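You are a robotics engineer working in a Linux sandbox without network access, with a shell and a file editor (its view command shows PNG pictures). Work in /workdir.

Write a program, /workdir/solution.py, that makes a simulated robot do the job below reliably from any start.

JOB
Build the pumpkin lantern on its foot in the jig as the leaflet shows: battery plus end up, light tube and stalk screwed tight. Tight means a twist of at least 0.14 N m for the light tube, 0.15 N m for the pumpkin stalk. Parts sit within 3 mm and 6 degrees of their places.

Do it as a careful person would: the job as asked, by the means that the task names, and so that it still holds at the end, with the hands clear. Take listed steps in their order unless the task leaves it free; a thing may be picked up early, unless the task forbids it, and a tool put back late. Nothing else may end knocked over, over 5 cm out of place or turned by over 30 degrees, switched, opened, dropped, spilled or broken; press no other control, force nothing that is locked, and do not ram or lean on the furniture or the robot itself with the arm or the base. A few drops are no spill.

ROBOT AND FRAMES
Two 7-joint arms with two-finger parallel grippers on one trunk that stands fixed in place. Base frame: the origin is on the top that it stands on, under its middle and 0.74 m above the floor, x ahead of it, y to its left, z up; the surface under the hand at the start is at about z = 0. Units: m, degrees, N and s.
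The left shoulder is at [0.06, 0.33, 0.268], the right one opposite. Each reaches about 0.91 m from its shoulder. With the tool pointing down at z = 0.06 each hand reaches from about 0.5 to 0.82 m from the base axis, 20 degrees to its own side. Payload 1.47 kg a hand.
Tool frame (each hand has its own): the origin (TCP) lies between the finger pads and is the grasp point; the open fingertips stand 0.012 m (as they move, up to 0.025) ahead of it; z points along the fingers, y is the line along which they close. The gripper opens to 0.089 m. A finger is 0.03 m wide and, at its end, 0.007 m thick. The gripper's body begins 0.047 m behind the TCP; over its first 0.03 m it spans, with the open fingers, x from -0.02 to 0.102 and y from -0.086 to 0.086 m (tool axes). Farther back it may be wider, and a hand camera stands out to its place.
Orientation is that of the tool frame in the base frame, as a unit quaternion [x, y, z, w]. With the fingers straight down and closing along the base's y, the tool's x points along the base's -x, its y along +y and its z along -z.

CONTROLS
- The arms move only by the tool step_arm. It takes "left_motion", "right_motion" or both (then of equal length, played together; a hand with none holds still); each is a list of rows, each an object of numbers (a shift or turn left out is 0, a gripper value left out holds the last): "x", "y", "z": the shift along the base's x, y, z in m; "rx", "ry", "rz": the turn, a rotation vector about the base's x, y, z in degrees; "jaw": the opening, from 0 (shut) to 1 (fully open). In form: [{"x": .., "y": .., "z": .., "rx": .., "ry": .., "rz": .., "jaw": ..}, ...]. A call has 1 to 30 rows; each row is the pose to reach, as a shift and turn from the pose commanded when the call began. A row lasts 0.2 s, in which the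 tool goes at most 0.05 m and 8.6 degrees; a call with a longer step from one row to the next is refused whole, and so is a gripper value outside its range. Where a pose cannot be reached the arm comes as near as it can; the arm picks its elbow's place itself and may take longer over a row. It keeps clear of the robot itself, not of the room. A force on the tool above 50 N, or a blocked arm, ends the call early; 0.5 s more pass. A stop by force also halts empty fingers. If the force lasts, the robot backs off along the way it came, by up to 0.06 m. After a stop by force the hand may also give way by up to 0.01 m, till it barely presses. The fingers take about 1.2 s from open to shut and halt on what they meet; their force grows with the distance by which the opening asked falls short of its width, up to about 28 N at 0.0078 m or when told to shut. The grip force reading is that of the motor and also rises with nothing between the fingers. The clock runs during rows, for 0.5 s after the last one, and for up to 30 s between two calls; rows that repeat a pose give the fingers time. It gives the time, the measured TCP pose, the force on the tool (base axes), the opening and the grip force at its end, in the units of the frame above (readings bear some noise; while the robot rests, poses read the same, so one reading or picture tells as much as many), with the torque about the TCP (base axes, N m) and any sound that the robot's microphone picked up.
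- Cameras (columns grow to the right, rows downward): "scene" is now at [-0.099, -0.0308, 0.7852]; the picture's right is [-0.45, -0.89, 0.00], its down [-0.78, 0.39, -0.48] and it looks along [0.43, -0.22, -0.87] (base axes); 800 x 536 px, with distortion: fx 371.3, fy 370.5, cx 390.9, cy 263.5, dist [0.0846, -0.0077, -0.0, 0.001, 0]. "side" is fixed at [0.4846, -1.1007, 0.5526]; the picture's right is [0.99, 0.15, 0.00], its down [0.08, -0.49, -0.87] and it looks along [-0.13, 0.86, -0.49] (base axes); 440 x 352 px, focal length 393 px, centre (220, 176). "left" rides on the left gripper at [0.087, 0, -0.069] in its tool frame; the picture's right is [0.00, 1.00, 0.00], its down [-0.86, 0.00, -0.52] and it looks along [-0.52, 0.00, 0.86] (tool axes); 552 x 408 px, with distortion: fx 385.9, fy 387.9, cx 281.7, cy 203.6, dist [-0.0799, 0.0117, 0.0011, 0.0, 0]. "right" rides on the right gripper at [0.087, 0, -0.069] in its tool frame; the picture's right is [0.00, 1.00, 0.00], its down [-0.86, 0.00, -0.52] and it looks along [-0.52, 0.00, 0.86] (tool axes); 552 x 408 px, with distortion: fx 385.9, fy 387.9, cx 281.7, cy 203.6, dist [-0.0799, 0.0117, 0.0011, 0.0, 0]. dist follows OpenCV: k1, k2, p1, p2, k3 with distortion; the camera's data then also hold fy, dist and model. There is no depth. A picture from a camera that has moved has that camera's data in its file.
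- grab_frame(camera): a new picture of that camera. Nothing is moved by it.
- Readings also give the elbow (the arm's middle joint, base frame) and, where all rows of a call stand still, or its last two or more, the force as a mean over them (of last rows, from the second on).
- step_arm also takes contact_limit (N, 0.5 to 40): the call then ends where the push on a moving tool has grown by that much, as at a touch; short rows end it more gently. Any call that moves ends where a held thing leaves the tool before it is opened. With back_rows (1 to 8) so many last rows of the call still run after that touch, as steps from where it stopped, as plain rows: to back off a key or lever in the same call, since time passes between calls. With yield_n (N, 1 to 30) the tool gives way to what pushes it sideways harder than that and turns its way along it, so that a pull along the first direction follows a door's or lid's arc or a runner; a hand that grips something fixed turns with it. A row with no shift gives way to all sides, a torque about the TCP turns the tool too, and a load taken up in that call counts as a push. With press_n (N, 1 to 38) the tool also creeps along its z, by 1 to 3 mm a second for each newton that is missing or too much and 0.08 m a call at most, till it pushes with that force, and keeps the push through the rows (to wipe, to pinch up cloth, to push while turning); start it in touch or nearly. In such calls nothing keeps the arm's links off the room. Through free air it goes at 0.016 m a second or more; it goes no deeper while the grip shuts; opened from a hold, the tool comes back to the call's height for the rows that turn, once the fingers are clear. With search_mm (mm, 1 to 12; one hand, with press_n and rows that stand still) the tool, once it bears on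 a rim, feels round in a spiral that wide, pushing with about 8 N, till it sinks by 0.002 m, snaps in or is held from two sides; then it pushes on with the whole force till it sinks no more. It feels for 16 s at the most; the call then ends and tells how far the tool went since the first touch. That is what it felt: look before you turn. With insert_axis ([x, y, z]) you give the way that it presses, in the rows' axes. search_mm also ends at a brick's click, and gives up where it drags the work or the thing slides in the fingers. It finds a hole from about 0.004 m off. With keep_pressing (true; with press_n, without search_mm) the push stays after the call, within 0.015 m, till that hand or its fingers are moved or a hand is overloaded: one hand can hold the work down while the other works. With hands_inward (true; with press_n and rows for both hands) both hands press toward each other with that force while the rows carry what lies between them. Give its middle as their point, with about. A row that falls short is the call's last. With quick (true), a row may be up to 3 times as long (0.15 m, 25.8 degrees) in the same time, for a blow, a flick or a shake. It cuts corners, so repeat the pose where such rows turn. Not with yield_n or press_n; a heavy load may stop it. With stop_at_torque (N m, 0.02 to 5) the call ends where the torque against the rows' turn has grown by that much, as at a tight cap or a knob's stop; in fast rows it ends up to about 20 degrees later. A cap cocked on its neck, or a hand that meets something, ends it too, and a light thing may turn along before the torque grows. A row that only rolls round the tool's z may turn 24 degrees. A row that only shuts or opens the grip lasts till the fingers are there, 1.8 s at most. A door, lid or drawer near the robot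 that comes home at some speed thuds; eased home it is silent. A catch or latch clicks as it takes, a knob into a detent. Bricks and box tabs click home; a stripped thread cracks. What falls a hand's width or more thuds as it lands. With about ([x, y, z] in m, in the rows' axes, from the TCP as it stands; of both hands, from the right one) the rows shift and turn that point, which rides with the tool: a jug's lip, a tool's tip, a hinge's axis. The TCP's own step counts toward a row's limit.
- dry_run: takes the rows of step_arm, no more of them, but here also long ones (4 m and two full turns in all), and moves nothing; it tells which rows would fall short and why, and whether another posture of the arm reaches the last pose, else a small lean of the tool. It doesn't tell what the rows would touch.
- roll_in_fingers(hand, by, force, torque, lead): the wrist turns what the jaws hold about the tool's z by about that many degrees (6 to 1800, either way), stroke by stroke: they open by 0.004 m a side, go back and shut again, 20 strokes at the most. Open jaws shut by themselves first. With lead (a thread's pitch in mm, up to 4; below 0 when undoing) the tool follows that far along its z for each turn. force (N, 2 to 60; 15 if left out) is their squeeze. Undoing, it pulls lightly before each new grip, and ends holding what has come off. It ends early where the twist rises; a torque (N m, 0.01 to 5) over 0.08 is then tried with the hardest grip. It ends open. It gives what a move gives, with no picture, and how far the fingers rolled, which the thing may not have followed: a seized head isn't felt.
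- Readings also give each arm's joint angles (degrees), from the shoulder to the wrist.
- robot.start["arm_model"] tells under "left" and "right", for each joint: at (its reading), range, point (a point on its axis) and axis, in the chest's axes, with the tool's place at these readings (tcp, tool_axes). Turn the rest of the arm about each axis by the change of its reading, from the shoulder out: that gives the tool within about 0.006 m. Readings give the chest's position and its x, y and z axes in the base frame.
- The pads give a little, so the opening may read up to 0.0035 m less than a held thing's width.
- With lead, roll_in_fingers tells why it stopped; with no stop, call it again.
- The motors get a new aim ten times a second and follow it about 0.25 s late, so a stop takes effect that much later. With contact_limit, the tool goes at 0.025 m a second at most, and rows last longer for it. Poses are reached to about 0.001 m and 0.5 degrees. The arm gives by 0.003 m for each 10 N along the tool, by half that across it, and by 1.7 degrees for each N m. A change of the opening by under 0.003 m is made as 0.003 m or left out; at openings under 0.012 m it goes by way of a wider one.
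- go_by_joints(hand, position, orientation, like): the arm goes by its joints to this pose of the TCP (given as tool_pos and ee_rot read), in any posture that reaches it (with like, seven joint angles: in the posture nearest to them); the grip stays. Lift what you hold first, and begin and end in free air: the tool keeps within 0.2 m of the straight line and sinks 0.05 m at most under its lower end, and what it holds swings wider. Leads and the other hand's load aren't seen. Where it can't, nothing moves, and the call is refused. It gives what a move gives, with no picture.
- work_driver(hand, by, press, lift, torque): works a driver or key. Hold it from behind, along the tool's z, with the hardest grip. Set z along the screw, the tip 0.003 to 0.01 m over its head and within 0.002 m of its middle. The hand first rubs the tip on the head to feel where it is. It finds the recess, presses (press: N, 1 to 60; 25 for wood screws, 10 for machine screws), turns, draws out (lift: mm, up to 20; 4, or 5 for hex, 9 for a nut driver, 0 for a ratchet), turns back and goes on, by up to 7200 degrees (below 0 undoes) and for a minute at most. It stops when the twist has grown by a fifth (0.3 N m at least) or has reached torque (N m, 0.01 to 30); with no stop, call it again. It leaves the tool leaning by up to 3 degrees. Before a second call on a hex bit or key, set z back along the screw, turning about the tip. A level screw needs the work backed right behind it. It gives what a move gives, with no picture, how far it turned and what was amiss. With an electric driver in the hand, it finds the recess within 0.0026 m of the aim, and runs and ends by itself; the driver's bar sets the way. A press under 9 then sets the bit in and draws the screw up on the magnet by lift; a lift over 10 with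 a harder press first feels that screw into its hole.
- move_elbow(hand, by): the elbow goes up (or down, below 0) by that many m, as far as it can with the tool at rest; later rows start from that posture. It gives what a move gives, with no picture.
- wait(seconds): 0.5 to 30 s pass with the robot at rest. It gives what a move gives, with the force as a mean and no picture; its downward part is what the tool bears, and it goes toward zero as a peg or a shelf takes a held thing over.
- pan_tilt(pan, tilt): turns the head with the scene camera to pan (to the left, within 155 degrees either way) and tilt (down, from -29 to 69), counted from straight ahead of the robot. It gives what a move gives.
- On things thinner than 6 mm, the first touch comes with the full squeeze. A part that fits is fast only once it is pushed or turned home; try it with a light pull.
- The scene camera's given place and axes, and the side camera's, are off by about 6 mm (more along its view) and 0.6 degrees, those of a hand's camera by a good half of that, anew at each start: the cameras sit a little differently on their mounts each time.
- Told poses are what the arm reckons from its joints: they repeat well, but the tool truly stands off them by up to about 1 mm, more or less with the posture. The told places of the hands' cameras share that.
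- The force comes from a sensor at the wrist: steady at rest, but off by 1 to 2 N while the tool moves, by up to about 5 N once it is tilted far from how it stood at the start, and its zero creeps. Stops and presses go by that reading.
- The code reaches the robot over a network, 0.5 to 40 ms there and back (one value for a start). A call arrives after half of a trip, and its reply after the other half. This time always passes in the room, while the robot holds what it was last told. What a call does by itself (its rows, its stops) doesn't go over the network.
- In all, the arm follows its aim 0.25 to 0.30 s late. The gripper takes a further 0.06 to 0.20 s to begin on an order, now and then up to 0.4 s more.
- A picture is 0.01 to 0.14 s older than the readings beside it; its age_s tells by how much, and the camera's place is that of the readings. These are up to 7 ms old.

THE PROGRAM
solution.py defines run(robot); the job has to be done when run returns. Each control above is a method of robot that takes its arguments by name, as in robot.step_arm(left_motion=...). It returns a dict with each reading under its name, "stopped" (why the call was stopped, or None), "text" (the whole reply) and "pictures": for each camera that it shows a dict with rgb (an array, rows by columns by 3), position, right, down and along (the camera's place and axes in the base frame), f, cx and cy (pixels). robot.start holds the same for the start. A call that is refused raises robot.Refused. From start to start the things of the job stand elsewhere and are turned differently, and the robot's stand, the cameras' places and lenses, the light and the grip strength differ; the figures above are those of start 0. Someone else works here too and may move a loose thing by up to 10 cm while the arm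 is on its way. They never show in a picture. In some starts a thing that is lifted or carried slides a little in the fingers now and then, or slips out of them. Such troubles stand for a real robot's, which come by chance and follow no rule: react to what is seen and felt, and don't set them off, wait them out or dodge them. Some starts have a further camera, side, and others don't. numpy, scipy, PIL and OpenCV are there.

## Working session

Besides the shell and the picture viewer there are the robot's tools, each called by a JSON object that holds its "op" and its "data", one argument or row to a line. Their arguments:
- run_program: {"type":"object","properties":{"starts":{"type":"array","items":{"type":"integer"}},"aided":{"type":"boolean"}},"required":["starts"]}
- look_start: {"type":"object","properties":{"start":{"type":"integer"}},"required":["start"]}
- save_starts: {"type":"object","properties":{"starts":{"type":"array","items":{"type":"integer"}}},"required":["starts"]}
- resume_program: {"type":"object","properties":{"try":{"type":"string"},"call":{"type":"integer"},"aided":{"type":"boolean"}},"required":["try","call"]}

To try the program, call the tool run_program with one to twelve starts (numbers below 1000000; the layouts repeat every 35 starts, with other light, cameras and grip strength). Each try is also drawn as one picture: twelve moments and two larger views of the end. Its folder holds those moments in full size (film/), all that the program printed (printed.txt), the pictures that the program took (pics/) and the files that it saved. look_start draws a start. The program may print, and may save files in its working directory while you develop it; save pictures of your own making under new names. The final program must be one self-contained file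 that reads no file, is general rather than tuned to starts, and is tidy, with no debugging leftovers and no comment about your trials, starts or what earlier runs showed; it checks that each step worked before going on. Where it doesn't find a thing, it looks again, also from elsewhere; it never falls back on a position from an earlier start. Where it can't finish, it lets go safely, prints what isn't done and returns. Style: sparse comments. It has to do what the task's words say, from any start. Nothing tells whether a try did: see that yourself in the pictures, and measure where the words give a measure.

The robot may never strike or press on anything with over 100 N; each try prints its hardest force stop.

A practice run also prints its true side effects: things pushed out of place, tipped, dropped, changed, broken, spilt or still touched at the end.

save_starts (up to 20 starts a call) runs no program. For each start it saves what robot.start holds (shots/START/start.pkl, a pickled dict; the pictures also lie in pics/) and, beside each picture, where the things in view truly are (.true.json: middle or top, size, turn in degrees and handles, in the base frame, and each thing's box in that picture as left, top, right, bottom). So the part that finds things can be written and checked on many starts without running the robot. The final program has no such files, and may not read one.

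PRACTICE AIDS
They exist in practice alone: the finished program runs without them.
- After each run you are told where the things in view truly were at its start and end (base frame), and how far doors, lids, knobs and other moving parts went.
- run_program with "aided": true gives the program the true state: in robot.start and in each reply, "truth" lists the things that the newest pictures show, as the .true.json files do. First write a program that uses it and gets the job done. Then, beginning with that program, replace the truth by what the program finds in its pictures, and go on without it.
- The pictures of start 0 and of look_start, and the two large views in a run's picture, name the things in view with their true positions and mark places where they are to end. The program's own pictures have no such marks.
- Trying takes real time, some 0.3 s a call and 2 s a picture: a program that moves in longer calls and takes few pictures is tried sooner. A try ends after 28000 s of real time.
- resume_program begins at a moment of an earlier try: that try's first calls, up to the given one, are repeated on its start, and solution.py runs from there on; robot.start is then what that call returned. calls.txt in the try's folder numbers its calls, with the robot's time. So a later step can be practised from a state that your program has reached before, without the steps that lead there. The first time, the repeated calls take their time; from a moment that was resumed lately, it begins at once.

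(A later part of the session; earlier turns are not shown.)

{"op": "run_program", "data": {
  "starts": [15,17,18,19,21,22,23,33],
  "aided": true
}}

```text
start 15: the program ran to its end; ended at 1569 s after 681 calls; force stops 0; side effects: none; picture: runs/038_start15/film.png
truly, at the start (base frame, m): battery middle [0.476, 0.13, 0.025], turned -128.0 degrees; pumpkin lobe middle [0.484, -0.063, 0.019], turned -111.0 degrees; pumpkin lobe middle [0.482, -0.133, 0.019], turned 152.0 degrees; pumpkin lobe middle [0.292, 0.258, 0.019], turned 79.0 degrees; pumpkin lobe middle [0.235, -0.151, 0.019], turned -155.0 degrees; pumpkin lobe middle [0.155, -0.028, 0.019], turned -126.0 degrees; pumpkin lobe middle [0.246, -0.475, 0.019], turned -144.0 degrees; pumpkin crown middle [0.182, 0.046, 0.012], turned -4.0 degrees; pumpkin leaf middle [0.378, -0.54, 0.004], turned 148.0 degrees; light tube middle [0.322, -0.213, 0.016], turned 47.0 degrees; pumpkin stalk middle [0.517, -0.408, 0.016], turned 100.0 degrees; lantern leaflet middle [0.665, -0.057, 0.133], turned -90.0 degrees; lantern foot middle [0.33, -0.1, 0.016], turned -90.0 degrees
truly, at the end (base frame, m): battery middle [0.33, -0.101, 0.029], turned 42.0 degrees; pumpkin lobe middle [0.329, -0.147, 0.06], turned -91.0 degrees; pumpkin lobe middle [0.37, -0.078, 0.06], turned 29.0 degrees; pumpkin lobe middle [0.331, -0.054, 0.06], turned 89.0 degrees; pumpkin lobe middle [0.289, -0.123, 0.06], turned -151.0 degrees; pumpkin lobe middle [0.369, -0.124, 0.06], turned -31.0 degrees; pumpkin lobe middle [0.29, -0.076, 0.06], turned 149.0 degrees; pumpkin crown middle [0.33, -0.1, 0.119], turned -61.0 degrees; pumpkin leaf middle [0.378, -0.54, 0.004], turned 148.0 degrees; light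 tube middle [0.33, -0.1, 0.085], turned -16.0 degrees; pumpkin stalk middle [0.517, -0.408, 0.016], turned 100.0 degrees
add: the battery slipped out of the left hand
add: the light tube slipped out of the right hand
add: the light tube did not screw down
add: the light tube has slid in the right hand
add: the right hand met something: stopped in row 5 (right hand): the force on the tool changed by as much as was asked; the commanded pose now lies on the row's line, as far along as the tool got
add: the lobe slipped out of the left hand
add: the lobe slipped out of the right hand
add: the crown slipped out of the right hand
add: no way was found to grip the crown
add: no way was found to grip the crown
add: no way was found to grip the crown
add: no way was found to grip the crown
add: no way was found to grip the crown
add: no way was found to grip the crown
add: no way was found to grip the crown
add: no way was found to grip the crown
add: no way was found to grip the crown
add: no way was found to grip the crown
add: no way was found to grip the crown
add: no way was found to grip the crown
add: no way was found to grip the crown
Not done: the crown is not on; the leaf is not on; the stalk is not on

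start 17: the program ran to its end; ended at 2560 s after 1471 calls; force stops 0; side effects: none; picture: runs/038_start17/film.png
truly, at the start (base frame, m): battery middle [0.18, -0.046, 0.025], turned 13.0 degrees; pumpkin lobe middle [0.089, -0.12, 0.019], turned -126.0 degrees; pumpkin lobe middle [0.371, 0.196, 0.019], turned 82.0 degrees; pumpkin lobe middle [0.101, 0.113, 0.019], turned 118.0 degrees; pumpkin lobe middle [0.245, -0.286, 0.019], turned 125.0 degrees; pumpkin lobe middle [0.255, -0.143, 0.019], turned 16.0 degrees; pumpkin lobe middle [0.306, -0.108, 0.019], turned -29.0 degrees; pumpkin crown middle [0.235, 0.03, 0.012], turned 47.0 degrees; pumpkin leaf middle [0.583, -0.449, 0.004], turned -142.0 degrees; light tube middle [0.758, -0.324, 0.016], turned 16.0 degrees; pumpkin stalk middle [0.427, -0.322, 0.016], turned 51.0 degrees; lantern leaflet middle [0.594, -0.026, 0.133], turned -52.0 degrees; lantern foot middle [0.375, -0.191, 0.016], turned -45.0 degrees
truly, at the end (base frame, m): battery middle [0.374, -0.191, 0.029], turned -65.0 degrees; pumpkin lobe middle [0.361, -0.235, 0.06], turned -107.0 degrees; pumpkin lobe middle [0.406, -0.225, 0.06], turned -47.0 degrees; pumpkin lobe middle [0.33, -0.201, 0.06], turned -168.0 degrees; pumpkin lobe middle [0.388, -0.147, 0.06], turned 73.0 degrees; pumpkin lobe middle [0.343, -0.157, 0.06], turned 133.0 degrees; pumpkin lobe middle [0.42, -0.181, 0.06], turned 14.0 degrees; pumpkin crown middle [0.375, -0.192, 0.119], turned 93.0 degrees; pumpkin leaf middle [0.392, -0.18, 0.135], turned 32.0 degrees; light tube middle [0.375, -0.191, 0.085], turned 102.0 degrees; pumpkin stalk middle [0.375, -0.191, 0.155], turned 55.0 degrees
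add: the battery slipped out of the left hand
add: the light tube slipped out of the left hand
add: the light tube met something above its place
add: the light tube met something above its place
add: the light tube did not screw down
add: the lobe slipped out of the left hand
add: the lobe slipped out of the right hand
add: no way was found to grip the lobe
add: the stalk slipped out of the right hand
add: no way was found to grip the lobe
add: no way was found to grip the lobe
add: the lobe is not where it was
add: no way was found to grip the lobe
add: no way was found to grip the lobe
add: no way was found to grip the lobe
add: the crown slipped out of the left hand
add: the leaf slipped out of the right hand
add: the leaf is not where it was
add: the right hand closed to 27 mm, not 23 mm
add: the stalk slipped out of the right hand
add: the stalk is not where it was
add: the stalk is not seen in the right hand
add: the stalk is not seen in the right hand
add: the stalk is not seen in the right hand
add: not in its place: leaf
add: the leaf is not where it was
add: the leaf is not where it was
add: the leaf is not where it was
add: no loose leaf was found
add: no loose leaf was found
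add: the leaf is not where it was
add: the leaf is not where it was
Not done: the leaf is not on

start 18: the program ran to its end; ended at 1284 s after 758 calls; force stops 0; side effects: none; picture: runs/038_start18/film.png
truly, at the start (base frame, m): battery middle [0.464, 0.336, 0.025], turned 138.0 degrees; pumpkin lobe middle [0.193, 0.323, 0.019], turned 73.0 degrees; pumpkin lobe middle [0.392, 0.452, 0.019], turned -145.0 degrees; pumpkin lobe middle [0.157, 0.491, 0.019], turned -177.0 degrees; pumpkin lobe middle [0.272, -0.074, 0.019], turned 136.0 degrees; pumpkin lobe middle [0.549, -0.188, 0.019], turned 45.0 degrees; pumpkin lobe middle [0.271, 0.292, 0.019], turned 50.0 degrees; pumpkin crown middle [0.44, 0.65, 0.012], turned -154.0 degrees; pumpkin leaf middle [0.395, 0.099, 0.004], turned -39.0 degrees; light tube middle [0.345, -0.165, 0.016], turned 0.0 degrees; pumpkin stalk middle [0.439, -0.09, 0.016], turned 142.0 degrees; lantern leaflet middle [0.653, 0.295, 0.133], turned -92.0 degrees; lantern foot middle [0.33, 0.2, 0.016], turned -90.0 degrees
truly, at the end (base frame, m): battery middle [0.33, 0.2, 0.029], turned 111.0 degrees; pumpkin lobe middle [0.371, 0.222, 0.06], turned 28.0 degrees; pumpkin lobe middle [0.328, 0.153, 0.06], turned -92.0 degrees; pumpkin lobe middle [0.289, 0.178, 0.06], turned -152.0 degrees; pumpkin lobe middle [0.332, 0.246, 0.06], turned 88.0 degrees; pumpkin lobe middle [0.291, 0.224, 0.06], turned 148.0 degrees; pumpkin lobe middle [0.37, 0.175, 0.06], turned -32.0 degrees; pumpkin crown middle [0.331, 0.199, 0.119], turned -140.0 degrees; pumpkin leaf middle [0.417, 0.075, 0.003], turned -6.0 degrees; light tube middle [0.33, 0.2, 0.085], turned 110.0 degrees; pumpkin stalk middle [0.439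, -0.09, 0.016], turned 142.0 degrees
add: the battery slipped out of the left hand
add: the light tube slipped out of the right hand
add: the lobe slipped out of the left hand
add: the lobe slipped out of the left hand
add: the left hand closed to 0 mm, not 26 mm
add: the crown slipped out of the left hand
add: the leaf slipped out of the left hand
add: no way was found to grip the leaf
add: no way was found to grip the leaf
add: no way was found to grip the leaf
add: the left hand met something: stopped in row 5 (left hand): the force on the tool changed by as much as was asked; the commanded pose now lies on the row's line, as far along as the tool got
add: the right hand met something: stopped in row 6 (right hand): the force on the tool changed by as much as was asked; the commanded pose now lies on the row's line, as far along as the tool got
add: the left hand met something: stopped in row 5 (left hand): the force on the tool changed by as much as was asked; the commanded pose now lies on the row's line, as far along as the tool got
add: the right hand closed to 0 mm, not 22 mm
add: the left hand met something: stopped in row 5 (left hand): the force on the tool changed by as much as was asked; the commanded pose now lies on the row's line, as far along as the tool got
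add: the right hand met something: stopped in row 5 (right hand): the force on the tool changed by as much as was asked; the commanded pose now lies on the row's line, as far along as the tool got
add: the left hand met something: stopped in row 5 (left hand): the force on the tool changed by as much as was asked; the commanded pose now lies on the row's line, as far along as the tool got
add: the left hand closed to 0 mm, not 32 mm
add: the right hand closed to 0 mm, not 22 mm
add: the right hand met something: stopped in row 5 (right hand): the force on the tool changed by as much as was asked; the commanded pose now lies on the row's line, as far along as the tool got
Not done: the leaf is not on; the stalk is not on

start 19: the program ran to its end; ended at 1830 s after 957 calls; force stops 0; side effects: none; picture: runs/038_start19/film.png
truly, at the start (base frame, m): battery middle [0.099, 0.128, 0.025], turned 164.0 degrees; pumpkin lobe middle [0.185, -0.031, 0.019], turned 6.0 degrees; pumpkin lobe middle [0.252, -0.297, 0.019], turned 67.0 degrees; pumpkin lobe middle [0.312, -0.089, 0.019], turned -64.0 degrees; pumpkin lobe middle [0.411, -0.511, 0.019], turned 26.0 degrees; pumpkin lobe middle [0.598, -0.354, 0.019], turned 28.0 degrees; pumpkin lobe middle [0.372, -0.058, 0.019], turned -144.0 degrees; pumpkin crown middle [0.175, 0.089, 0.012], turned 138.0 degrees; pumpkin leaf middle [0.506, -0.424, 0.004], turned 169.0 degrees; light tube middle [0.5, -0.214, 0.016], turned -53.0 degrees; pumpkin stalk middle [0.728, -0.367, 0.016], turned 178.0 degrees; lantern leaflet middle [0.558, 0.06, 0.133], turned -54.0 degrees; lantern foot middle [0.375, -0.191, 0.016], turned -45.0 degrees
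truly, at the end (base frame, m): battery middle [0.375, -0.191, 0.029], turned 11.0 degrees; pumpkin lobe middle [0.407, -0.223, 0.06], turned -46.0 degrees; pumpkin lobe middle [0.362, -0.235, 0.06], turned -106.0 degrees; pumpkin lobe middle [0.42, -0.179, 0.06], turned 14.0 degrees; pumpkin lobe middle [0.388, -0.146, 0.06], turned 74.0 degrees; pumpkin lobe middle [0.343, -0.157, 0.06], turned 134.0 degrees; pumpkin lobe middle [0.33, -0.202, 0.06], turned -166.0 degrees; pumpkin crown middle [0.375, -0.19, 0.119], turned 96.0 degrees; pumpkin leaf middle [0.39, -0.204, 0.133], turned -43.0 degrees; light tube middle [0.375, -0.191, 0.085], turned -17.0 degrees; pumpkin stalk middle [0.503, -0.405, 0.016], turned 43.0 degrees; lantern leaflet middle [0.558, 0.06, 0.133], turned -54.0 degrees
add: the battery slipped out of the right hand
add: the light tube slipped out of the left hand
add: the light tube did not screw down
add: the light tube is not where it was
add: the light tube is not where it was
add: the light tube is not where it was
add: the light tube did not screw down
add: the light tube has slid in the right hand
add: the lobe has slid in the left hand
add: the lobe does not go into its place
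add: the lobe slipped out of the left hand
add: the lobe slipped out of the right hand
add: the lobe slipped out of the left hand
add: the crown slipped out of the right hand
add: the leaf slipped out of the right hand
add: the stalk slipped out of the right hand
add: the stalk is not where it was
add: the stalk is not where it was
add: the right hand cannot get a close look
add: the right hand cannot get a close look
add: the left hand cannot get a close look
add: the left hand cannot get a close look
add: the right hand cannot get a close look
add: the right hand cannot get a close look
add: the left hand cannot get a close look
add: the left hand cannot get a close look
add: the right hand cannot get a close look
add: the right hand cannot get a close look
add: the left hand cannot get a close look
Not done: the stalk is not on

start 21: the program ran to its end; ended at 2439 s after 1468 calls; force stops 0; side effects: none; picture: runs/038_start21/film.png
truly, at the start (base frame, m): battery middle [0.283, -0.15, 0.025], turned -9.0 degrees; pumpkin lobe middle [0.243, -0.36, 0.019], turned -160.0 degrees; pumpkin lobe middle [0.376, -0.016, 0.019], turned 59.0 degrees; pumpkin lobe middle [0.474, -0.236, 0.019], turned 6.0 degrees; pumpkin lobe middle [0.388, -0.388, 0.019], turned 87.0 degrees; pumpkin lobe middle [0.602, -0.448, 0.019], turned -176.0 degrees; pumpkin lobe middle [0.672, -0.23, 0.019], turned -28.0 degrees; pumpkin crown middle [0.073, 0.102, 0.012], turned 177.0 degrees; pumpkin leaf middle [0.369, -0.323, 0.004], turned -141.0 degrees; light tube middle [0.458, -0.451, 0.016], turned -155.0 degrees; pumpkin stalk middle [0.771, -0.331, 0.016], turned 49.0 degrees; lantern leaflet middle [0.522, 0.064, 0.133], turned -46.0 degrees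; lantern foot middle [0.375, -0.191, 0.016], turned -45.0 degrees
truly, at the end (base frame, m): battery middle [0.375, -0.191, 0.029], turned 38.0 degrees; pumpkin lobe middle [0.406, -0.224, 0.06], turned -46.0 degrees; pumpkin lobe middle [0.362, -0.235, 0.06], turned -106.0 degrees; pumpkin lobe middle [0.388, -0.147, 0.06], turned 73.0 degrees; pumpkin lobe middle [0.419, -0.18, 0.06], turned 13.0 degrees; pumpkin lobe middle [0.33, -0.201, 0.06], turned -166.0 degrees; pumpkin lobe middle [0.343, -0.157, 0.06], turned 133.0 degrees; pumpkin crown middle [0.374, -0.19, 0.119], turned 130.0 degrees; pumpkin leaf middle [0.38, -0.211, 0.135], turned -77.0 degrees; light tube middle [0.375, -0.191, 0.085], turned -137.0 degrees; pumpkin stalk middle [0.375, -0.191, 0.155], turned 133.0 degrees; lantern leaflet middle [0.526, 0.069, 0.133], turned -47.0 degrees; lantern foot middle [0.375, -0.191, 0.016], turned -47.0 degrees
add: the battery slipped out of the right hand
add: the light tube slipped out of the left hand
add: the light tube is not where it was
add: the lobe is not seen in the right hand
add: the lobe is not seen in the right hand
add: the lobe is not seen in the right hand
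add: the lobe has slid in the right hand
add: the lobe is not seen in the right hand
add: the lobe is not seen in the right hand
add: the lobe has slid in the right hand
add: the lobe slipped out of the left hand
add: the lobe slipped out of the right hand
add: the lobe does not go into its place
add: the right hand closed to 0 mm, not 26 mm
add: the crown slipped out of the right hand
add: the leaf slipped out of the right hand
add: the stalk slipped out of the right hand
add: the stalk is not where it was
add: not in its place: leaf
add: the leaf is not where it was
add: the leaf is not where it was
add: no loose leaf was found
add: the leaf is not where it was
add: the leaf is not where it was
add: the leaf is not where it was
add: the leaf is not where it was
add: the leaf is not where it was
add: the leaf is not where it was
add: the leaf is not where it was
add: the leaf is not where it was
Not done: the leaf is not on

start 22: the program ran to its end; ended at 1844 s after 1100 calls; force stops 0; side effects: none; picture: runs/038_start22/film.png
truly, at the start (base frame, m): battery middle [0.142, 0.096, 0.025], turned -60.0 degrees; pumpkin lobe middle [0.37, 0.236, 0.019], turned 110.0 degrees; pumpkin lobe middle [0.312, 0.366, 0.019], turned 10.0 degrees; pumpkin lobe middle [0.425, -0.139, 0.019], turned 91.0 degrees; pumpkin lobe middle [0.182, -0.167, 0.019], turned 107.0 degrees; pumpkin lobe middle [0.187, -0.338, 0.019], turned -70.0 degrees; pumpkin lobe middle [0.32, -0.141, 0.019], turned -172.0 degrees; pumpkin crown middle [0.503, 0.272, 0.012], turned -28.0 degrees; pumpkin leaf middle [0.436, -0.284, 0.004], turned -176.0 degrees; light tube middle [0.295, -0.38, 0.016], turned -178.0 degrees; pumpkin stalk middle [0.402, -0.371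, 0.016], turned -163.0 degrees; lantern leaflet middle [0.584, -0.028, 0.133], turned -89.0 degrees; lantern foot middle [0.28, -0.05, 0.016], turned -90.0 degrees
truly, at the end (base frame, m): battery middle [0.28, -0.05, 0.029], turned -87.0 degrees; pumpkin lobe middle [0.37, 0.236, 0.019], turned 110.0 degrees; pumpkin lobe middle [0.312, 0.366, 0.019], turned 10.0 degrees; pumpkin lobe middle [0.425, -0.139, 0.019], turned 91.0 degrees; pumpkin lobe middle [0.182, -0.167, 0.019], turned 107.0 degrees; pumpkin lobe middle [0.187, -0.338, 0.019], turned -70.0 degrees; pumpkin lobe middle [0.32, -0.141, 0.019], turned -172.0 degrees; pumpkin crown middle [0.503, 0.272, 0.012], turned -28.0 degrees; pumpkin leaf middle [0.436, -0.284, 0.004], turned -176.0 degrees; light tube middle [0.295, -0.38, 0.016], turned -178.0 degrees; pumpkin stalk middle [0.402, -0.371, 0.016], turned -163.0 degrees
add: the battery slipped out of the right hand
add: no loose battery was found
add: no loose battery was found
add: no loose battery was found
add: no loose battery was found
add: no loose battery was found
add: no loose battery was found
add: no loose battery was found
add: no loose battery was found
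add: no loose battery was found
add: no loose battery was found
add: no loose battery was found
add: no loose battery was found
add: no loose battery was found
Not done: the battery is not on; the light tube is not on; the lobe is not on; the crown is not on; the leaf is not on; the stalk is not on

start 23: the program ran to its end; ended at 1494 s after 688 calls; force stops 0; side effects: none; picture: runs/038_start23/film.png
truly, at the start (base frame, m): battery middle [0.588, 0.453, 0.025], turned -152.0 degrees; pumpkin lobe middle [0.53, 0.374, 0.019], turned -45.0 degrees; pumpkin lobe middle [0.401, 0.319, 0.019], turned -100.0 degrees; pumpkin lobe middle [0.661, 0.246, 0.019], turned 153.0 degrees; pumpkin lobe middle [0.502, 0.196, 0.019], turned 114.0 degrees; pumpkin lobe middle [0.196, 0.003, 0.019], turned 136.0 degrees; pumpkin lobe middle [0.225, 0.257, 0.019], turned -107.0 degrees; pumpkin crown middle [0.788, 0.392, 0.012], turned 101.0 degrees; pumpkin leaf middle [0.455, 0.081, 0.004], turned 36.0 degrees; light tube middle [0.3, 0.355, 0.016], turned 90.0 degrees; pumpkin stalk middle [0.265, -0.068, 0.016], turned -21.0 degrees; lantern leaflet middle [0.599, -0.04, 0.133], turned -135.0 degrees; lantern foot middle [0.375, 0.191, 0.016], turned -135.0 degrees
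truly, at the end (base frame, m): battery middle [0.375, 0.191, 0.029], turned 112.0 degrees; pumpkin lobe middle [0.409, 0.223, 0.06], turned 43.0 degrees; pumpkin lobe middle [0.385, 0.146, 0.06], turned -77.0 degrees; pumpkin lobe middle [0.342, 0.159, 0.06], turned -137.0 degrees; pumpkin lobe middle [0.331, 0.204, 0.06], turned 163.0 degrees; pumpkin lobe middle [0.419, 0.177, 0.06], turned -17.0 degrees; pumpkin lobe middle [0.364, 0.236, 0.06], turned 104.0 degrees; pumpkin crown middle [0.375, 0.191, 0.119], turned 132.0 degrees; pumpkin leaf middle [0.455, 0.081, 0.004], turned 36.0 degrees; light tube middle [0.375, 0.191, 0.085], turned -76.0 degrees; pumpkin stalk middle [0.265, -0.068, 0.016], turned -21.0 degrees; lantern leaflet middle [0.599, -0.04, 0.133], turned -135.0 degrees
add: the battery slipped out of the left hand
add: the light tube slipped out of the left hand
add: the lobe slipped out of the left hand
add: the lobe slipped out of the right hand
add: the lobe has slid in the left hand
add: the lobe slipped out of the right hand
add: the crown slipped out of the left hand
add: no way was found to grip the crown
add: no way was found to grip the crown
add: no way was found to grip the crown
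add: no way was found to grip the crown
add: no way was found to grip the crown
add: no way was found to grip the crown
add: no way was found to grip the crown
add: no way was found to grip the crown
add: no way was found to grip the crown
add: no way was found to grip the crown
add: no way was found to grip the crown
add: no way was found to grip the crown
add: no way was found to grip the crown
Not done: the crown is not on; the leaf is not on; the stalk is not on

start 33: the program ran to its end; ended at 2220 s after 1224 calls; force stops 0; side effects: none; picture: runs/038_start33/film.png
truly, at the start (base frame, m): battery middle [0.409, 0.14, 0.025], turned -12.0 degrees; pumpkin lobe middle [0.415, 0.464, 0.019], turned -60.0 degrees; pumpkin lobe middle [0.432, 0.573, 0.019], turned -88.0 degrees; pumpkin lobe middle [0.187, 0.135, 0.019], turned 14.0 degrees; pumpkin lobe middle [0.272, 0.079, 0.019], turned -92.0 degrees; pumpkin lobe middle [0.377, 0.261, 0.019], turned -12.0 degrees; pumpkin lobe middle [0.282, 0.348, 0.019], turned 136.0 degrees; pumpkin crown middle [0.622, 0.44, 0.012], turned 132.0 degrees; pumpkin leaf middle [0.196, -0.11, 0.004], turned 114.0 degrees; light tube middle [0.05, -0.143, 0.016], turned 102.0 degrees; pumpkin stalk middle [0.125, 0.004, 0.016], turned 50.0 degrees; lantern leaflet middle [0.57, 0.035, 0.133], turned -138.0 degrees; lantern foot middle [0.304, 0.191, 0.016], turned -135.0 degrees
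truly, at the end (base frame, m): battery middle [0.304, 0.191, 0.029], turned -28.0 degrees; pumpkin lobe middle [0.349, 0.177, 0.06], turned -17.0 degrees; pumpkin lobe middle [0.26, 0.204, 0.06], turned 163.0 degrees; pumpkin lobe middle [0.338, 0.222, 0.06], turned 43.0 degrees; pumpkin lobe middle [0.293, 0.235, 0.06], turned 103.0 degrees; pumpkin lobe middle [0.27, 0.159, 0.06], turned -137.0 degrees; pumpkin lobe middle [0.315, 0.146, 0.06], turned -77.0 degrees; pumpkin crown middle [0.304, 0.19, 0.119], turned 52.0 degrees; pumpkin leaf middle [0.288, 0.178, 0.135], turned -142.0 degrees; light tube middle [0.304, 0.191, 0.085], turned 107.0 degrees; pumpkin stalk middle [0.304, 0.191, 0.155], turned -121.0 degrees; lantern foot middle [0.304, 0.191, 0.016], turned -137.0 degrees
add: the battery slipped out of the left hand
add: no loose battery was found
add: no loose battery was found
add: no loose battery was found
add: no loose battery was found
add: no loose battery was found
add: the light tube slipped out of the left hand
add: the lobe slipped out of the left hand
add: the lobe slipped out of the right hand
add: the crown slipped out of the left hand
add: the leaf slipped out of the left hand
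add: the stalk slipped out of the left hand
add: the left hand closed to 26 mm, not 23 mm
add: the left hand closed to 26 mm, not 23 mm
add: the left hand closed to 27 mm, not 23 mm
The lantern is built.
```

```bash
cd /workdir; for s in 15 23 22; do echo "=== $s"; cut -c1-200 runs/038_start$s/log.txt | grep -v "forces\|tighten\|] grip" | grep -A25 "DROP.*\(crown\|$( [ $s = 22 ] && echo battery || echo crown)\)" | head -50; done
```

```text
=== 15
[1058] DROP rim crown [ 0.33 -0.1   0.2 ] [-0.  0.  0.]
[1062] TROUBLE add the crown slipped out of the right hand | call:1074 < jaw:1219 < drop:2402 < insert:2408 < add:2281
[1063] === add crown 2
[1072] look_for crown [ 0.33 -0.1   0.16] 2 [(array([ 0.33, -0.1 ,  0.11]), np.float64(0.72))]
[1089] TROUBLE add no way was found to grip the crown | pick:1791 < fetch:2066 < add:2279
[1089] === add crown 3
[1101] TROUBLE add no way was found to grip the crown | pick:1791 < fetch:2066 < add:2279
[1101] === add crown 3
[1145] TROUBLE add no way was found to grip the crown | pick:1791 < fetch:2066 < add:2279
[1145] === add crown 3
[1182] TROUBLE add no way was found to grip the crown | pick:1791 < fetch:2066 < add:2279
[1182] === add crown 3
[1223] TROUBLE add no way was found to grip the crown | pick:1791 < fetch:2066 < add:2279
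[1223] === add crown 3
[1260] TROUBLE add no way was found to grip the crown | pick:1791 < fetch:2066 < add:2279
[1260] === add crown 3
[1302] TROUBLE add no way was found to grip the crown | pick:1791 < fetch:2066 < add:2279
[1302] === add crown 3
[1340] TROUBLE add no way was found to grip the crown | pick:1791 < fetch:2066 < add:2279
[1340] === add crown 3
[1381] TROUBLE add no way was found to grip the crown | pick:1791 < fetch:2066 < add:2279
[1381] === add crown 3
[1418] TROUBLE add no way was found to grip the crown | pick:1791 < fetch:2066 < add:2279
[1418] === add crown 3
[1460] TROUBLE add no way was found to grip the crown | pick:1791 < fetch:2066 < add:2279
[1460] === add crown 3
=== 23
[984] DROP hover crown [0.37 0.19 0.22] [-0.  0.  0.]
[987] TROUBLE add the crown slipped out of the left hand | call:1074 < jaw:1219 < drop:2402 < hover:2412 < bring:2126 < add:2280
[988] === add crown 3
[996] look_for crown [0.37 0.19 0.16] 2 [(array([0.37, 0.19, 0.1 ]), np.float64(0.57))]
[1011] TROUBLE add no way was found to grip the crown | pick:1791 < fetch:2066 < add:2279
[1011] === add crown 4
[1023] TROUBLE add no way was found to grip the crown | pick:1791 < fetch:2066 < add:2279
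[1023] === add crown 4
[1065] TROUBLE add no way was found to grip the crown | pick:1791 < fetch:2066 < add:2279
[1065] === add crown 4
[1102] TROUBLE add no way was found to grip the crown | pick:1791 < fetch:2066 < add:2279
[1102] === add crown 4
[1143] TROUBLE add no way was found to grip the crown | pick:1791 < fetch:2066 < add:2279
[1143] === add crown 4
[1181] TROUBLE add no way was found to grip the crown | pick:1791 < fetch:2066 < add:2279
[1181] === add crown 4
[1222] TROUBLE add no way was found to grip the crown | pick:1791 < fetch:2066 < add:2279
[1222] === add crown 3
[1259] TROUBLE add no way was found to grip the crown | pick:1791 < fetch:2066 < add:2279
[1259] === add crown 3
[1300] TROUBLE add no way was found to grip the crown | pick:1791 < fetch:2066 < add:2279
[1300] === add crown 3
[1336] TROUBLE add no way was found to grip the crown | pick:1791 < fetch:2066 < add:2279
[1336] === add crown 3
[1378] TROUBLE add no way was found to grip the crown | pick:1791 < fetch:2066 < add:2279
[1378] === add crown 3
=== 22
[109] DROP rim battery [ 0.28 -0.05  0.1 ] [-0.  0.  0.]
[113] TROUBLE add the battery slipped out of the right hand | call:1074 < jaw:1219 < drop:2402 < insert:2408 < add:2281
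[114] === add battery 10
[128] look_for battery [ 0.28 -0.05  0.04] 3 []
[189] look_for battery [ 0.28 -0.05  0.04] 3 []
[257] look_for battery [ 0.28 -0.05  0.04] 3 []
[257] TROUBLE add no loose battery was found | find:1527 < fetch:2065 < add:2279
[257] === add battery 10
[319] look_for battery [ 0.28 -0.05  0.04] 3 []
[387] look_for battery [ 0.28 -0.05  0.04] 3 []
[387] TROUBLE add no loose battery was found | find:1527 < fetch:2065 < add:2279
[387] === add battery 10
[452] look_for battery [ 0.28 -0.05  0.04] 3 []
[519] look_for battery [ 0.28 -0.05  0.04] 3 []
[519] TROUBLE add no loose battery was found | find:1527 < fetch:2065 < add:2279
[519] === add battery 11
[578] look_for battery [ 0.28 -0.05  0.04] 3 []
[635] look_for battery [ 0.28 -0.05  0.04] 3 []
[635] TROUBLE add no loose battery was found | find:1527 < fetch:2065 < add:2279
[635] === add battery 11
[698] look_for battery [ 0.28 -0.05  0.04] 3 []
[771] look_for battery [ 0.28 -0.05  0.04] 3 []
[771] TROUBLE add no loose battery was found | find:1527 < fetch:2065 < add:2279
[771] === add battery 11
[848] look_for battery [ 0.28 -0.05  0.04] 3 []
[904] look_for battery [ 0.28 -0.05  0.04] 3 []
```

```bash
cd /workdir/dev; cat i_job.py
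```

```text
from h_hands import *
#<<<


# ---------------------------------------------------------------- the lantern

ORDER = (BATTERY, TUBE, LOBE, CROWN, LEAF, STALK)
# The height of each part's origin over the foot's underside where it meets a rim, and where it sits.
MEETS = {BATTERY: 0.032, TUBE: 0.032, LOBE: 0.074, CROWN: 0.152, LEAF: 0.152, STALK: 0.152}
SITS = {BATTERY: 0.004, TUBE: 0.0185, LOBE: 0.06, CROWN: 0.107, LEAF: 0.1313, STALK: 0.1393}
# Pitch and length of each thread in mm, and the twist to tighten it with in N m.
THREADS = {TUBE: (2.0, 6.0, 0.21), STALK: (1.25, 7.1, 0.22)}
# The last twist. The tube's is the firmer, so that the stalk does not turn it on.
FIRM = {TUBE: 0.26, STALK: 0.22}
# The stalk takes the leaf along by about so many degrees.
LEAF_DRAG = 4.5


class Job(Hands):
    """Puts the parts on the foot in the leaflet's order."""

    ready, unsure = False, None

    def placed(self, kind):
        return [t for t in self.things if t.kind is kind and t.placed]

    def due(self):
        return [kind for kind in ORDER if len(self.placed(kind)) < kind.count]

    def places(self, hand):
        """The poses in which the part in this hand may sit."""
        thing = self.held[hand]
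        foot = self.foot[hand] @ flat(0, 0, 0, SITS[thing.kind])
        if thing.kind is not LOBE:
            return [foot @ flat(0, 0, a) for a in ([LEAF_DRAG] if thing.kind is LEAF else range(0, 360, 30))]
        slots = [foot @ flat(0, 0, a) @ frame(SLOT_RADIUS * EX, turn(EX, 180 * (thing.pose[2, 2] > 0))) for a in range(0, 360, 60)]
        return [T for T in slots if all(gap(T, t.pose)[0] > 0.015 for t in self.placed(LOBE))]

    def hover(self, hand):
        """Carries the part to free air over a place for it, and gives that place."""
        thing = self.held[hand]
        self.make_room(hand, self.foot[hand][:3, 3])
        near = self.space(hand, self.width(hand) + 0.006, None, ("foot", "wood"), margin=-0.001, floor=0.01)
        places = self.places(hand)
        for _, i, q in self.ranked(hand, np.array(places) @ inv(thing.pose), near)[:30]:
            out = self.way_out(hand, places[i] @ inv(thing.pose), q, near, self.space(hand), [EZ])
            if out and self.travel(hand, *out):
                return places[i]
        raise Trouble(f"the {thing.kind.name} cannot be brought to its place")

    def bring(self, hand):
        """Lowers the part to just over its place, and gives that place."""
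        thing = self.held[hand]
        kind, place, assumed = thing.kind, self.hover(hand), thing.pose
        self.examine(hand)
        if not serves(thing):
            raise Trouble(f"the {kind.name} has slid in the {hand} hand")
        if gap(assumed, thing.pose)[0] > 0.006:
            place = self.hover(hand)
        held = self.tool(hand) @ thing.pose
        if kind not in (LOBE, LEAF):
            place = place @ flat(0, 0, bearing(place[:3, :3].T @ held[:3, 0]))
        goal = place @ inv(thing.pose)
        self.line(hand, shifted(goal, (held[2, 3] - place[2, 3]) * EZ))
        if self.line(hand, shifted(goal, (MEETS[kind] - SITS[kind] + 0.006) * EZ), 0.005, contact_limit=5)["stopped"]:
            self.say(hand, "early", place)  # DBG
            raise Trouble(f"the {kind.name} met something above its place")
        return place

    def insert(self, hand, place):
        """Lowers the part till it sits or meets its thread, and feels for the way where it bears on a rim."""
        kind = self.held[hand].kind
        goal = shifted(place @ inv(self.held[hand].pose), THREADS.get(kind, (0, 0))[1] / 1000 * EZ)
        rim = MEETS[kind] - SITS[kind]
        for k in range(9 if kind is LOBE else 4):
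            if k > 1 and kind is LOBE and self.tool(hand)[2, 3] - goal[2, 3] > rim / 2:
                aside = 0.001 * np.sqrt(k - 1) * heading(137.5 * k)
                self.line(hand, shifted(goal, aside + (rim + 0.002) * EZ), 0.003)
            elif k % 2 and kind is not LOBE:
                self.call("step_arm", **{hand + "_motion": [{"z": 0}] * 5}, press_n=8, search_mm=3 + k, insert_axis=[0, 0, -1])
                self.say(hand, "felt", place)  # DBG
            deep = frame([*self.tool(hand)[:2, 3], goal[2, 3] - 0.008], goal[:3, :3])
            reply = self.line(hand, deep, 0.004, contact_limit=10 if kind is LOBE and k < 2 else 7)
            self.say(hand, "down", place)  # DBG
            short = self.tool(hand)[2, 3] - goal[2, 3]
            if not reply["stopped"] and self.force(hand)[2] < 3:
                raise Trouble(f"the {kind.name} met nothing at its place")
            if short < 0.003 or kind is TUBE and k == 1 and short < rim:
                return
        raise Trouble(f"the {kind.name} does not go into its place")

    def say(self, hand, what, place=None):  # DBG
        base = self.foot[hand] if place is None else place  # DBG
        p = (inv(base) @ self.tool(hand) @ (self.held[hand].pose if self.held[hand] else np.eye(4)))[:3, 3]  # DBG
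        extra = [l[:110] for l in self.state["text"].split("\n") if not l.startswith(("left", "right", "chest", "head", "t:", "stopped", "truth"))]  # DBG
        log(what, hand, p * 1000, "F", self.force(hand), "M", np.array(self.state[hand + "_moment"]), self.width(hand), bool(self.state["stopped"]), extra)  # DBG

    def roll(self, hand, kind, degrees, firmness=1.0):
        """Turns a threaded part by up to so many degrees, below 0 to undo it; gives why it stopped before."""
        pitch, _, torque = THREADS[kind]
        sense, left = int(np.sign(degrees)), abs(degrees)
        while left > 30:
            reply = self.call("roll_in_fingers", hand=hand, by=sense * min(1800, left), force=20,
                              torque=firmness * torque, lead=sense * pitch)
            self.say(hand, "roll")  # DBG
            if reply["stopped"]:
                return reply["stopped"]
            left -= max(abs(reply["fingers rolled"]), 180)
        return ""

    def tighten(self, hand, thing):
        """Gives a part its last degrees slowly, since a fast stop springs back; gives the highest twist."""
        def spin(degrees, rows):
            self.call("step_arm", **{hand + "_motion": [{"rz": degrees * min(k / max(rows - 2, 1), 1)} for k in range(1, rows + 1)]})
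            return self.state[hand + "_moment"][2]

        self.jaw(hand, thing.grasp.width + 0.014)
        wrist = np.degrees(self.joints(hand)[6]) * self.arms[hand].spin[6] @ self.arms[hand].rest[:3, 2]
        zero, most = spin(np.clip(wrist - 100, 0, 70), 11), 0.0
        self.jaw(hand, 0)
        for _ in range(80):
            most = max(most, spin(-0.6, 3) - zero)
            log("tighten", self.state[hand + "_moment"][2] - zero, round(np.degrees(self.joints(hand)[6])))  # DBG
            if most > FIRM[thing.kind]:
                break
        self.jaw(hand, thing.grasp.width + 0.012)
        return most

    def feel_top(self, hand, top):
        """By how much the shut fingertips find the top of the lantern higher than this point."""
        R = self.tool(hand)[:3, :3]
        goal = frame(top + finger_reach(0) * EZ, axes(-EZ, R[:, 0]))
        self.line(hand, shifted(self.tool(hand), (goal[2, 3] + 0.016 - self.tool(hand)[2, 3]) * EZ), 0.015)
        self.jaw(hand, 0)
        self.line(hand, shifted(goal, -0.005 * EZ), 0.004, contact_limit=3)
        return self.tool(hand)[2, 3] - goal[2, 3]

    def screw(self, hand, place):
        """Screws the part tight and feels that it is down; else takes it off again."""
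        thing = self.held[hand]
        kind, here = thing.kind, self.tool(hand)
        pitch, length, _ = THREADS[kind]
        degrees = 360 * int(length / pitch + 3)
        start = here @ thing.pose
        coaxial = frame([*start[:2, 3], start[2, 3] + thing.grasp.pose[2, 3]], axes(-EZ, here[:3, 0]))
        self.held[hand] = None
        if gap(here, coaxial)[0] > 0.002 or gap(here, coaxial)[1] > 2:
            log("recentre", gap(here, coaxial))  # DBG
            self.jaw(hand, thing.grasp.width + 0.008)
            self.line(hand, coaxial, 0.002)
        thing.pose, thing.placed = place, True
        self.things.append(thing)
        self.unsure = f"the {kind.name} is caught on its thread"
        tight = "rose to the torque" in self.roll(hand, kind, degrees)
        tight = tight and self.tighten(hand, thing) > THREADS[kind][2] - 0.04
        grip = self.tool(hand)
        proud = self.feel_top(hand, apply(place, kind.shape.vertices[:, 2].max() * EZ))
        log("proud", proud * 1000, tight)  # DBG
        self.line(hand, shifted(self.tool(hand), 0.01 * EZ))
        if tight and abs(proud) < 0.0025:
            self.unsure = None
            return
        if proud > -0.004:
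            self.jaw(hand, thing.grasp.width + 0.012)
            self.line(hand, grip, 0.005, contact_limit=6)
            if "come off" not in self.roll(hand, kind, -degrees - 720, 2.0):
                raise Trouble(self.unsure)
            thing.pose, thing.placed, self.held[hand] = inv(coaxial) @ start, False, thing
        self.things.remove(thing)
        self.unsure = None
        raise Trouble(f"the {kind.name} did not screw down")

    def review(self, hand):
        """Looks at the lantern, and strikes off the parts that do not show in their places."""
        parts = [t for t in self.things if t.placed]
        top = apply(self.foot[hand], 0.6 * max(SITS[t.kind] for t in parts) * EZ)
        tree = {t: cKDTree(np.vstack([apply(u.pose, u.kind.points) for u in parts if u is not t] + [self.solids["foot"]])) for t in parts}
        out, doubtful = bearing(top - self.arms[hand].shoulder), [t for t in parts if t.kind not in THREADS]
        for azimuth in (0, 120, 240):
            pic = self.view(hand, top, [(d, out + azimuth + a, s, abs(a) / 60 + abs(s - 20) / 20 + 5 * d)
                                        for d in (0.26, 0.32) for a in range(-180, 180, 30) for s in (12, 20, 30)])
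            if pic is None:
                break
            shares = {t: self.showing(pic, t, tree[t]) for t in doubtful}
            log("yaws", [(t["name"][-5:], t["yaw"]) for t in self.truth or [] if t["name"][-4:] in ("leaf", "foot", "tube")], round(bearing(self.foot[hand][:3, 0]), 1))  # DBG
            log("review", [(t.kind.name, round(float(s), 2)) for t, s in shares.items()])  # DBG
            doubtful = [t for t in doubtful if shares[t] < 0.6]
            if not doubtful:
                return
        if pic:
            self.things = [t for t in self.things if t not in doubtful]
            raise Trouble("not in its place: " + ", ".join(t.kind.name for t in doubtful))

    @staticmethod
    def showing(pic, thing, others):
        """The share of a part's visible surface that has its colour; 1 if it is covered."""
        kind = thing.kind
        points, normals = apply(thing.pose, kind.points), kind.normals @ thing.pose[:3, :3].T
        toward, px = unit(pic.pose[:3, 3] - points), pic.project(points)
        sight = points + np.arange(0.002, 0.12, 0.003)[:, None, None] * toward
        clear = (((normals * toward).sum(1) > 0.25) & (others.query(sight, distance_upper_bound=0.005)[0].min(0) > 0.0035)
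                 & pic.inside(px) & (sample(pic.hidden, px) == 0))
        right = np.concatenate([sample(soft(pic, name), px)[which & clear] for name, which in kind.colours(kind.points)])
        return right.mean() if len(right) > 8 else 1.0

    def add(self, kind):
        hand = self.fetch(kind)
        place = self.bring(hand)
        self.insert(hand, place)
        if kind in THREADS:
            self.screw(hand, place)
        else:
            thing = self.let_go(hand, 0.006)
            thing.pose, thing.placed = place, True
        self.withdraw(hand, self.placed(kind), back=False)
        if kind is TUBE:
            self.remeasure_foot()
        elif kind not in self.due():
            self.review(hand)

    def recover(self):
        """Brings both hands back into free air."""
        for hand in sorted(HANDS, key=lambda h: self.held[h] is not None):
            if not self.held[hand] and self.state[hand + "_gripper_force"] > 5:
                self.jaw(hand, self.width(hand) + 0.012)
            if self.held[hand]:
                self.held[hand].misses += 1
            self.withdraw(hand, back=not self.held[hand])

    def prepare(self):
        self.settle()
        self.survey(lambda: all(sum(t.quality > k.least + 0.15 for t in self.loose(k)) >= k.count for k in KINDS), (5, 22))
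        self.floor, self.ready = 0.075, True

    def build(self):
        failures = 0
        while self.due() and not self.unsure and failures < 14:
            left = sum(not t.placed for t in self.things)  # DBG
            log("=== add", self.due()[0].name, left)  # DBG
            self.snapshot(None, None, True)  # DBG
            if self.attempt(self.add, self.due()[0]) if self.ready else self.attempt(self.prepare):
                failures = 0
            else:
                failures += 1
                self.attempt(self.recover)
        for hand in HANDS:
            if self.held[hand]:
                self.attempt(self.put_down, hand)
            self.attempt(self.make_room, OTHER[hand], self.foot.get(hand, frame(0.35 * EX))[:3, 3])
        undone = [self.unsure] * bool(self.unsure) + [f"the {kind.name} is not on" for kind in self.due()]
        print("Not done: " + "; ".join(undone) if undone else "The lantern is built.")


def run(robot):
    Job(robot).build()
```

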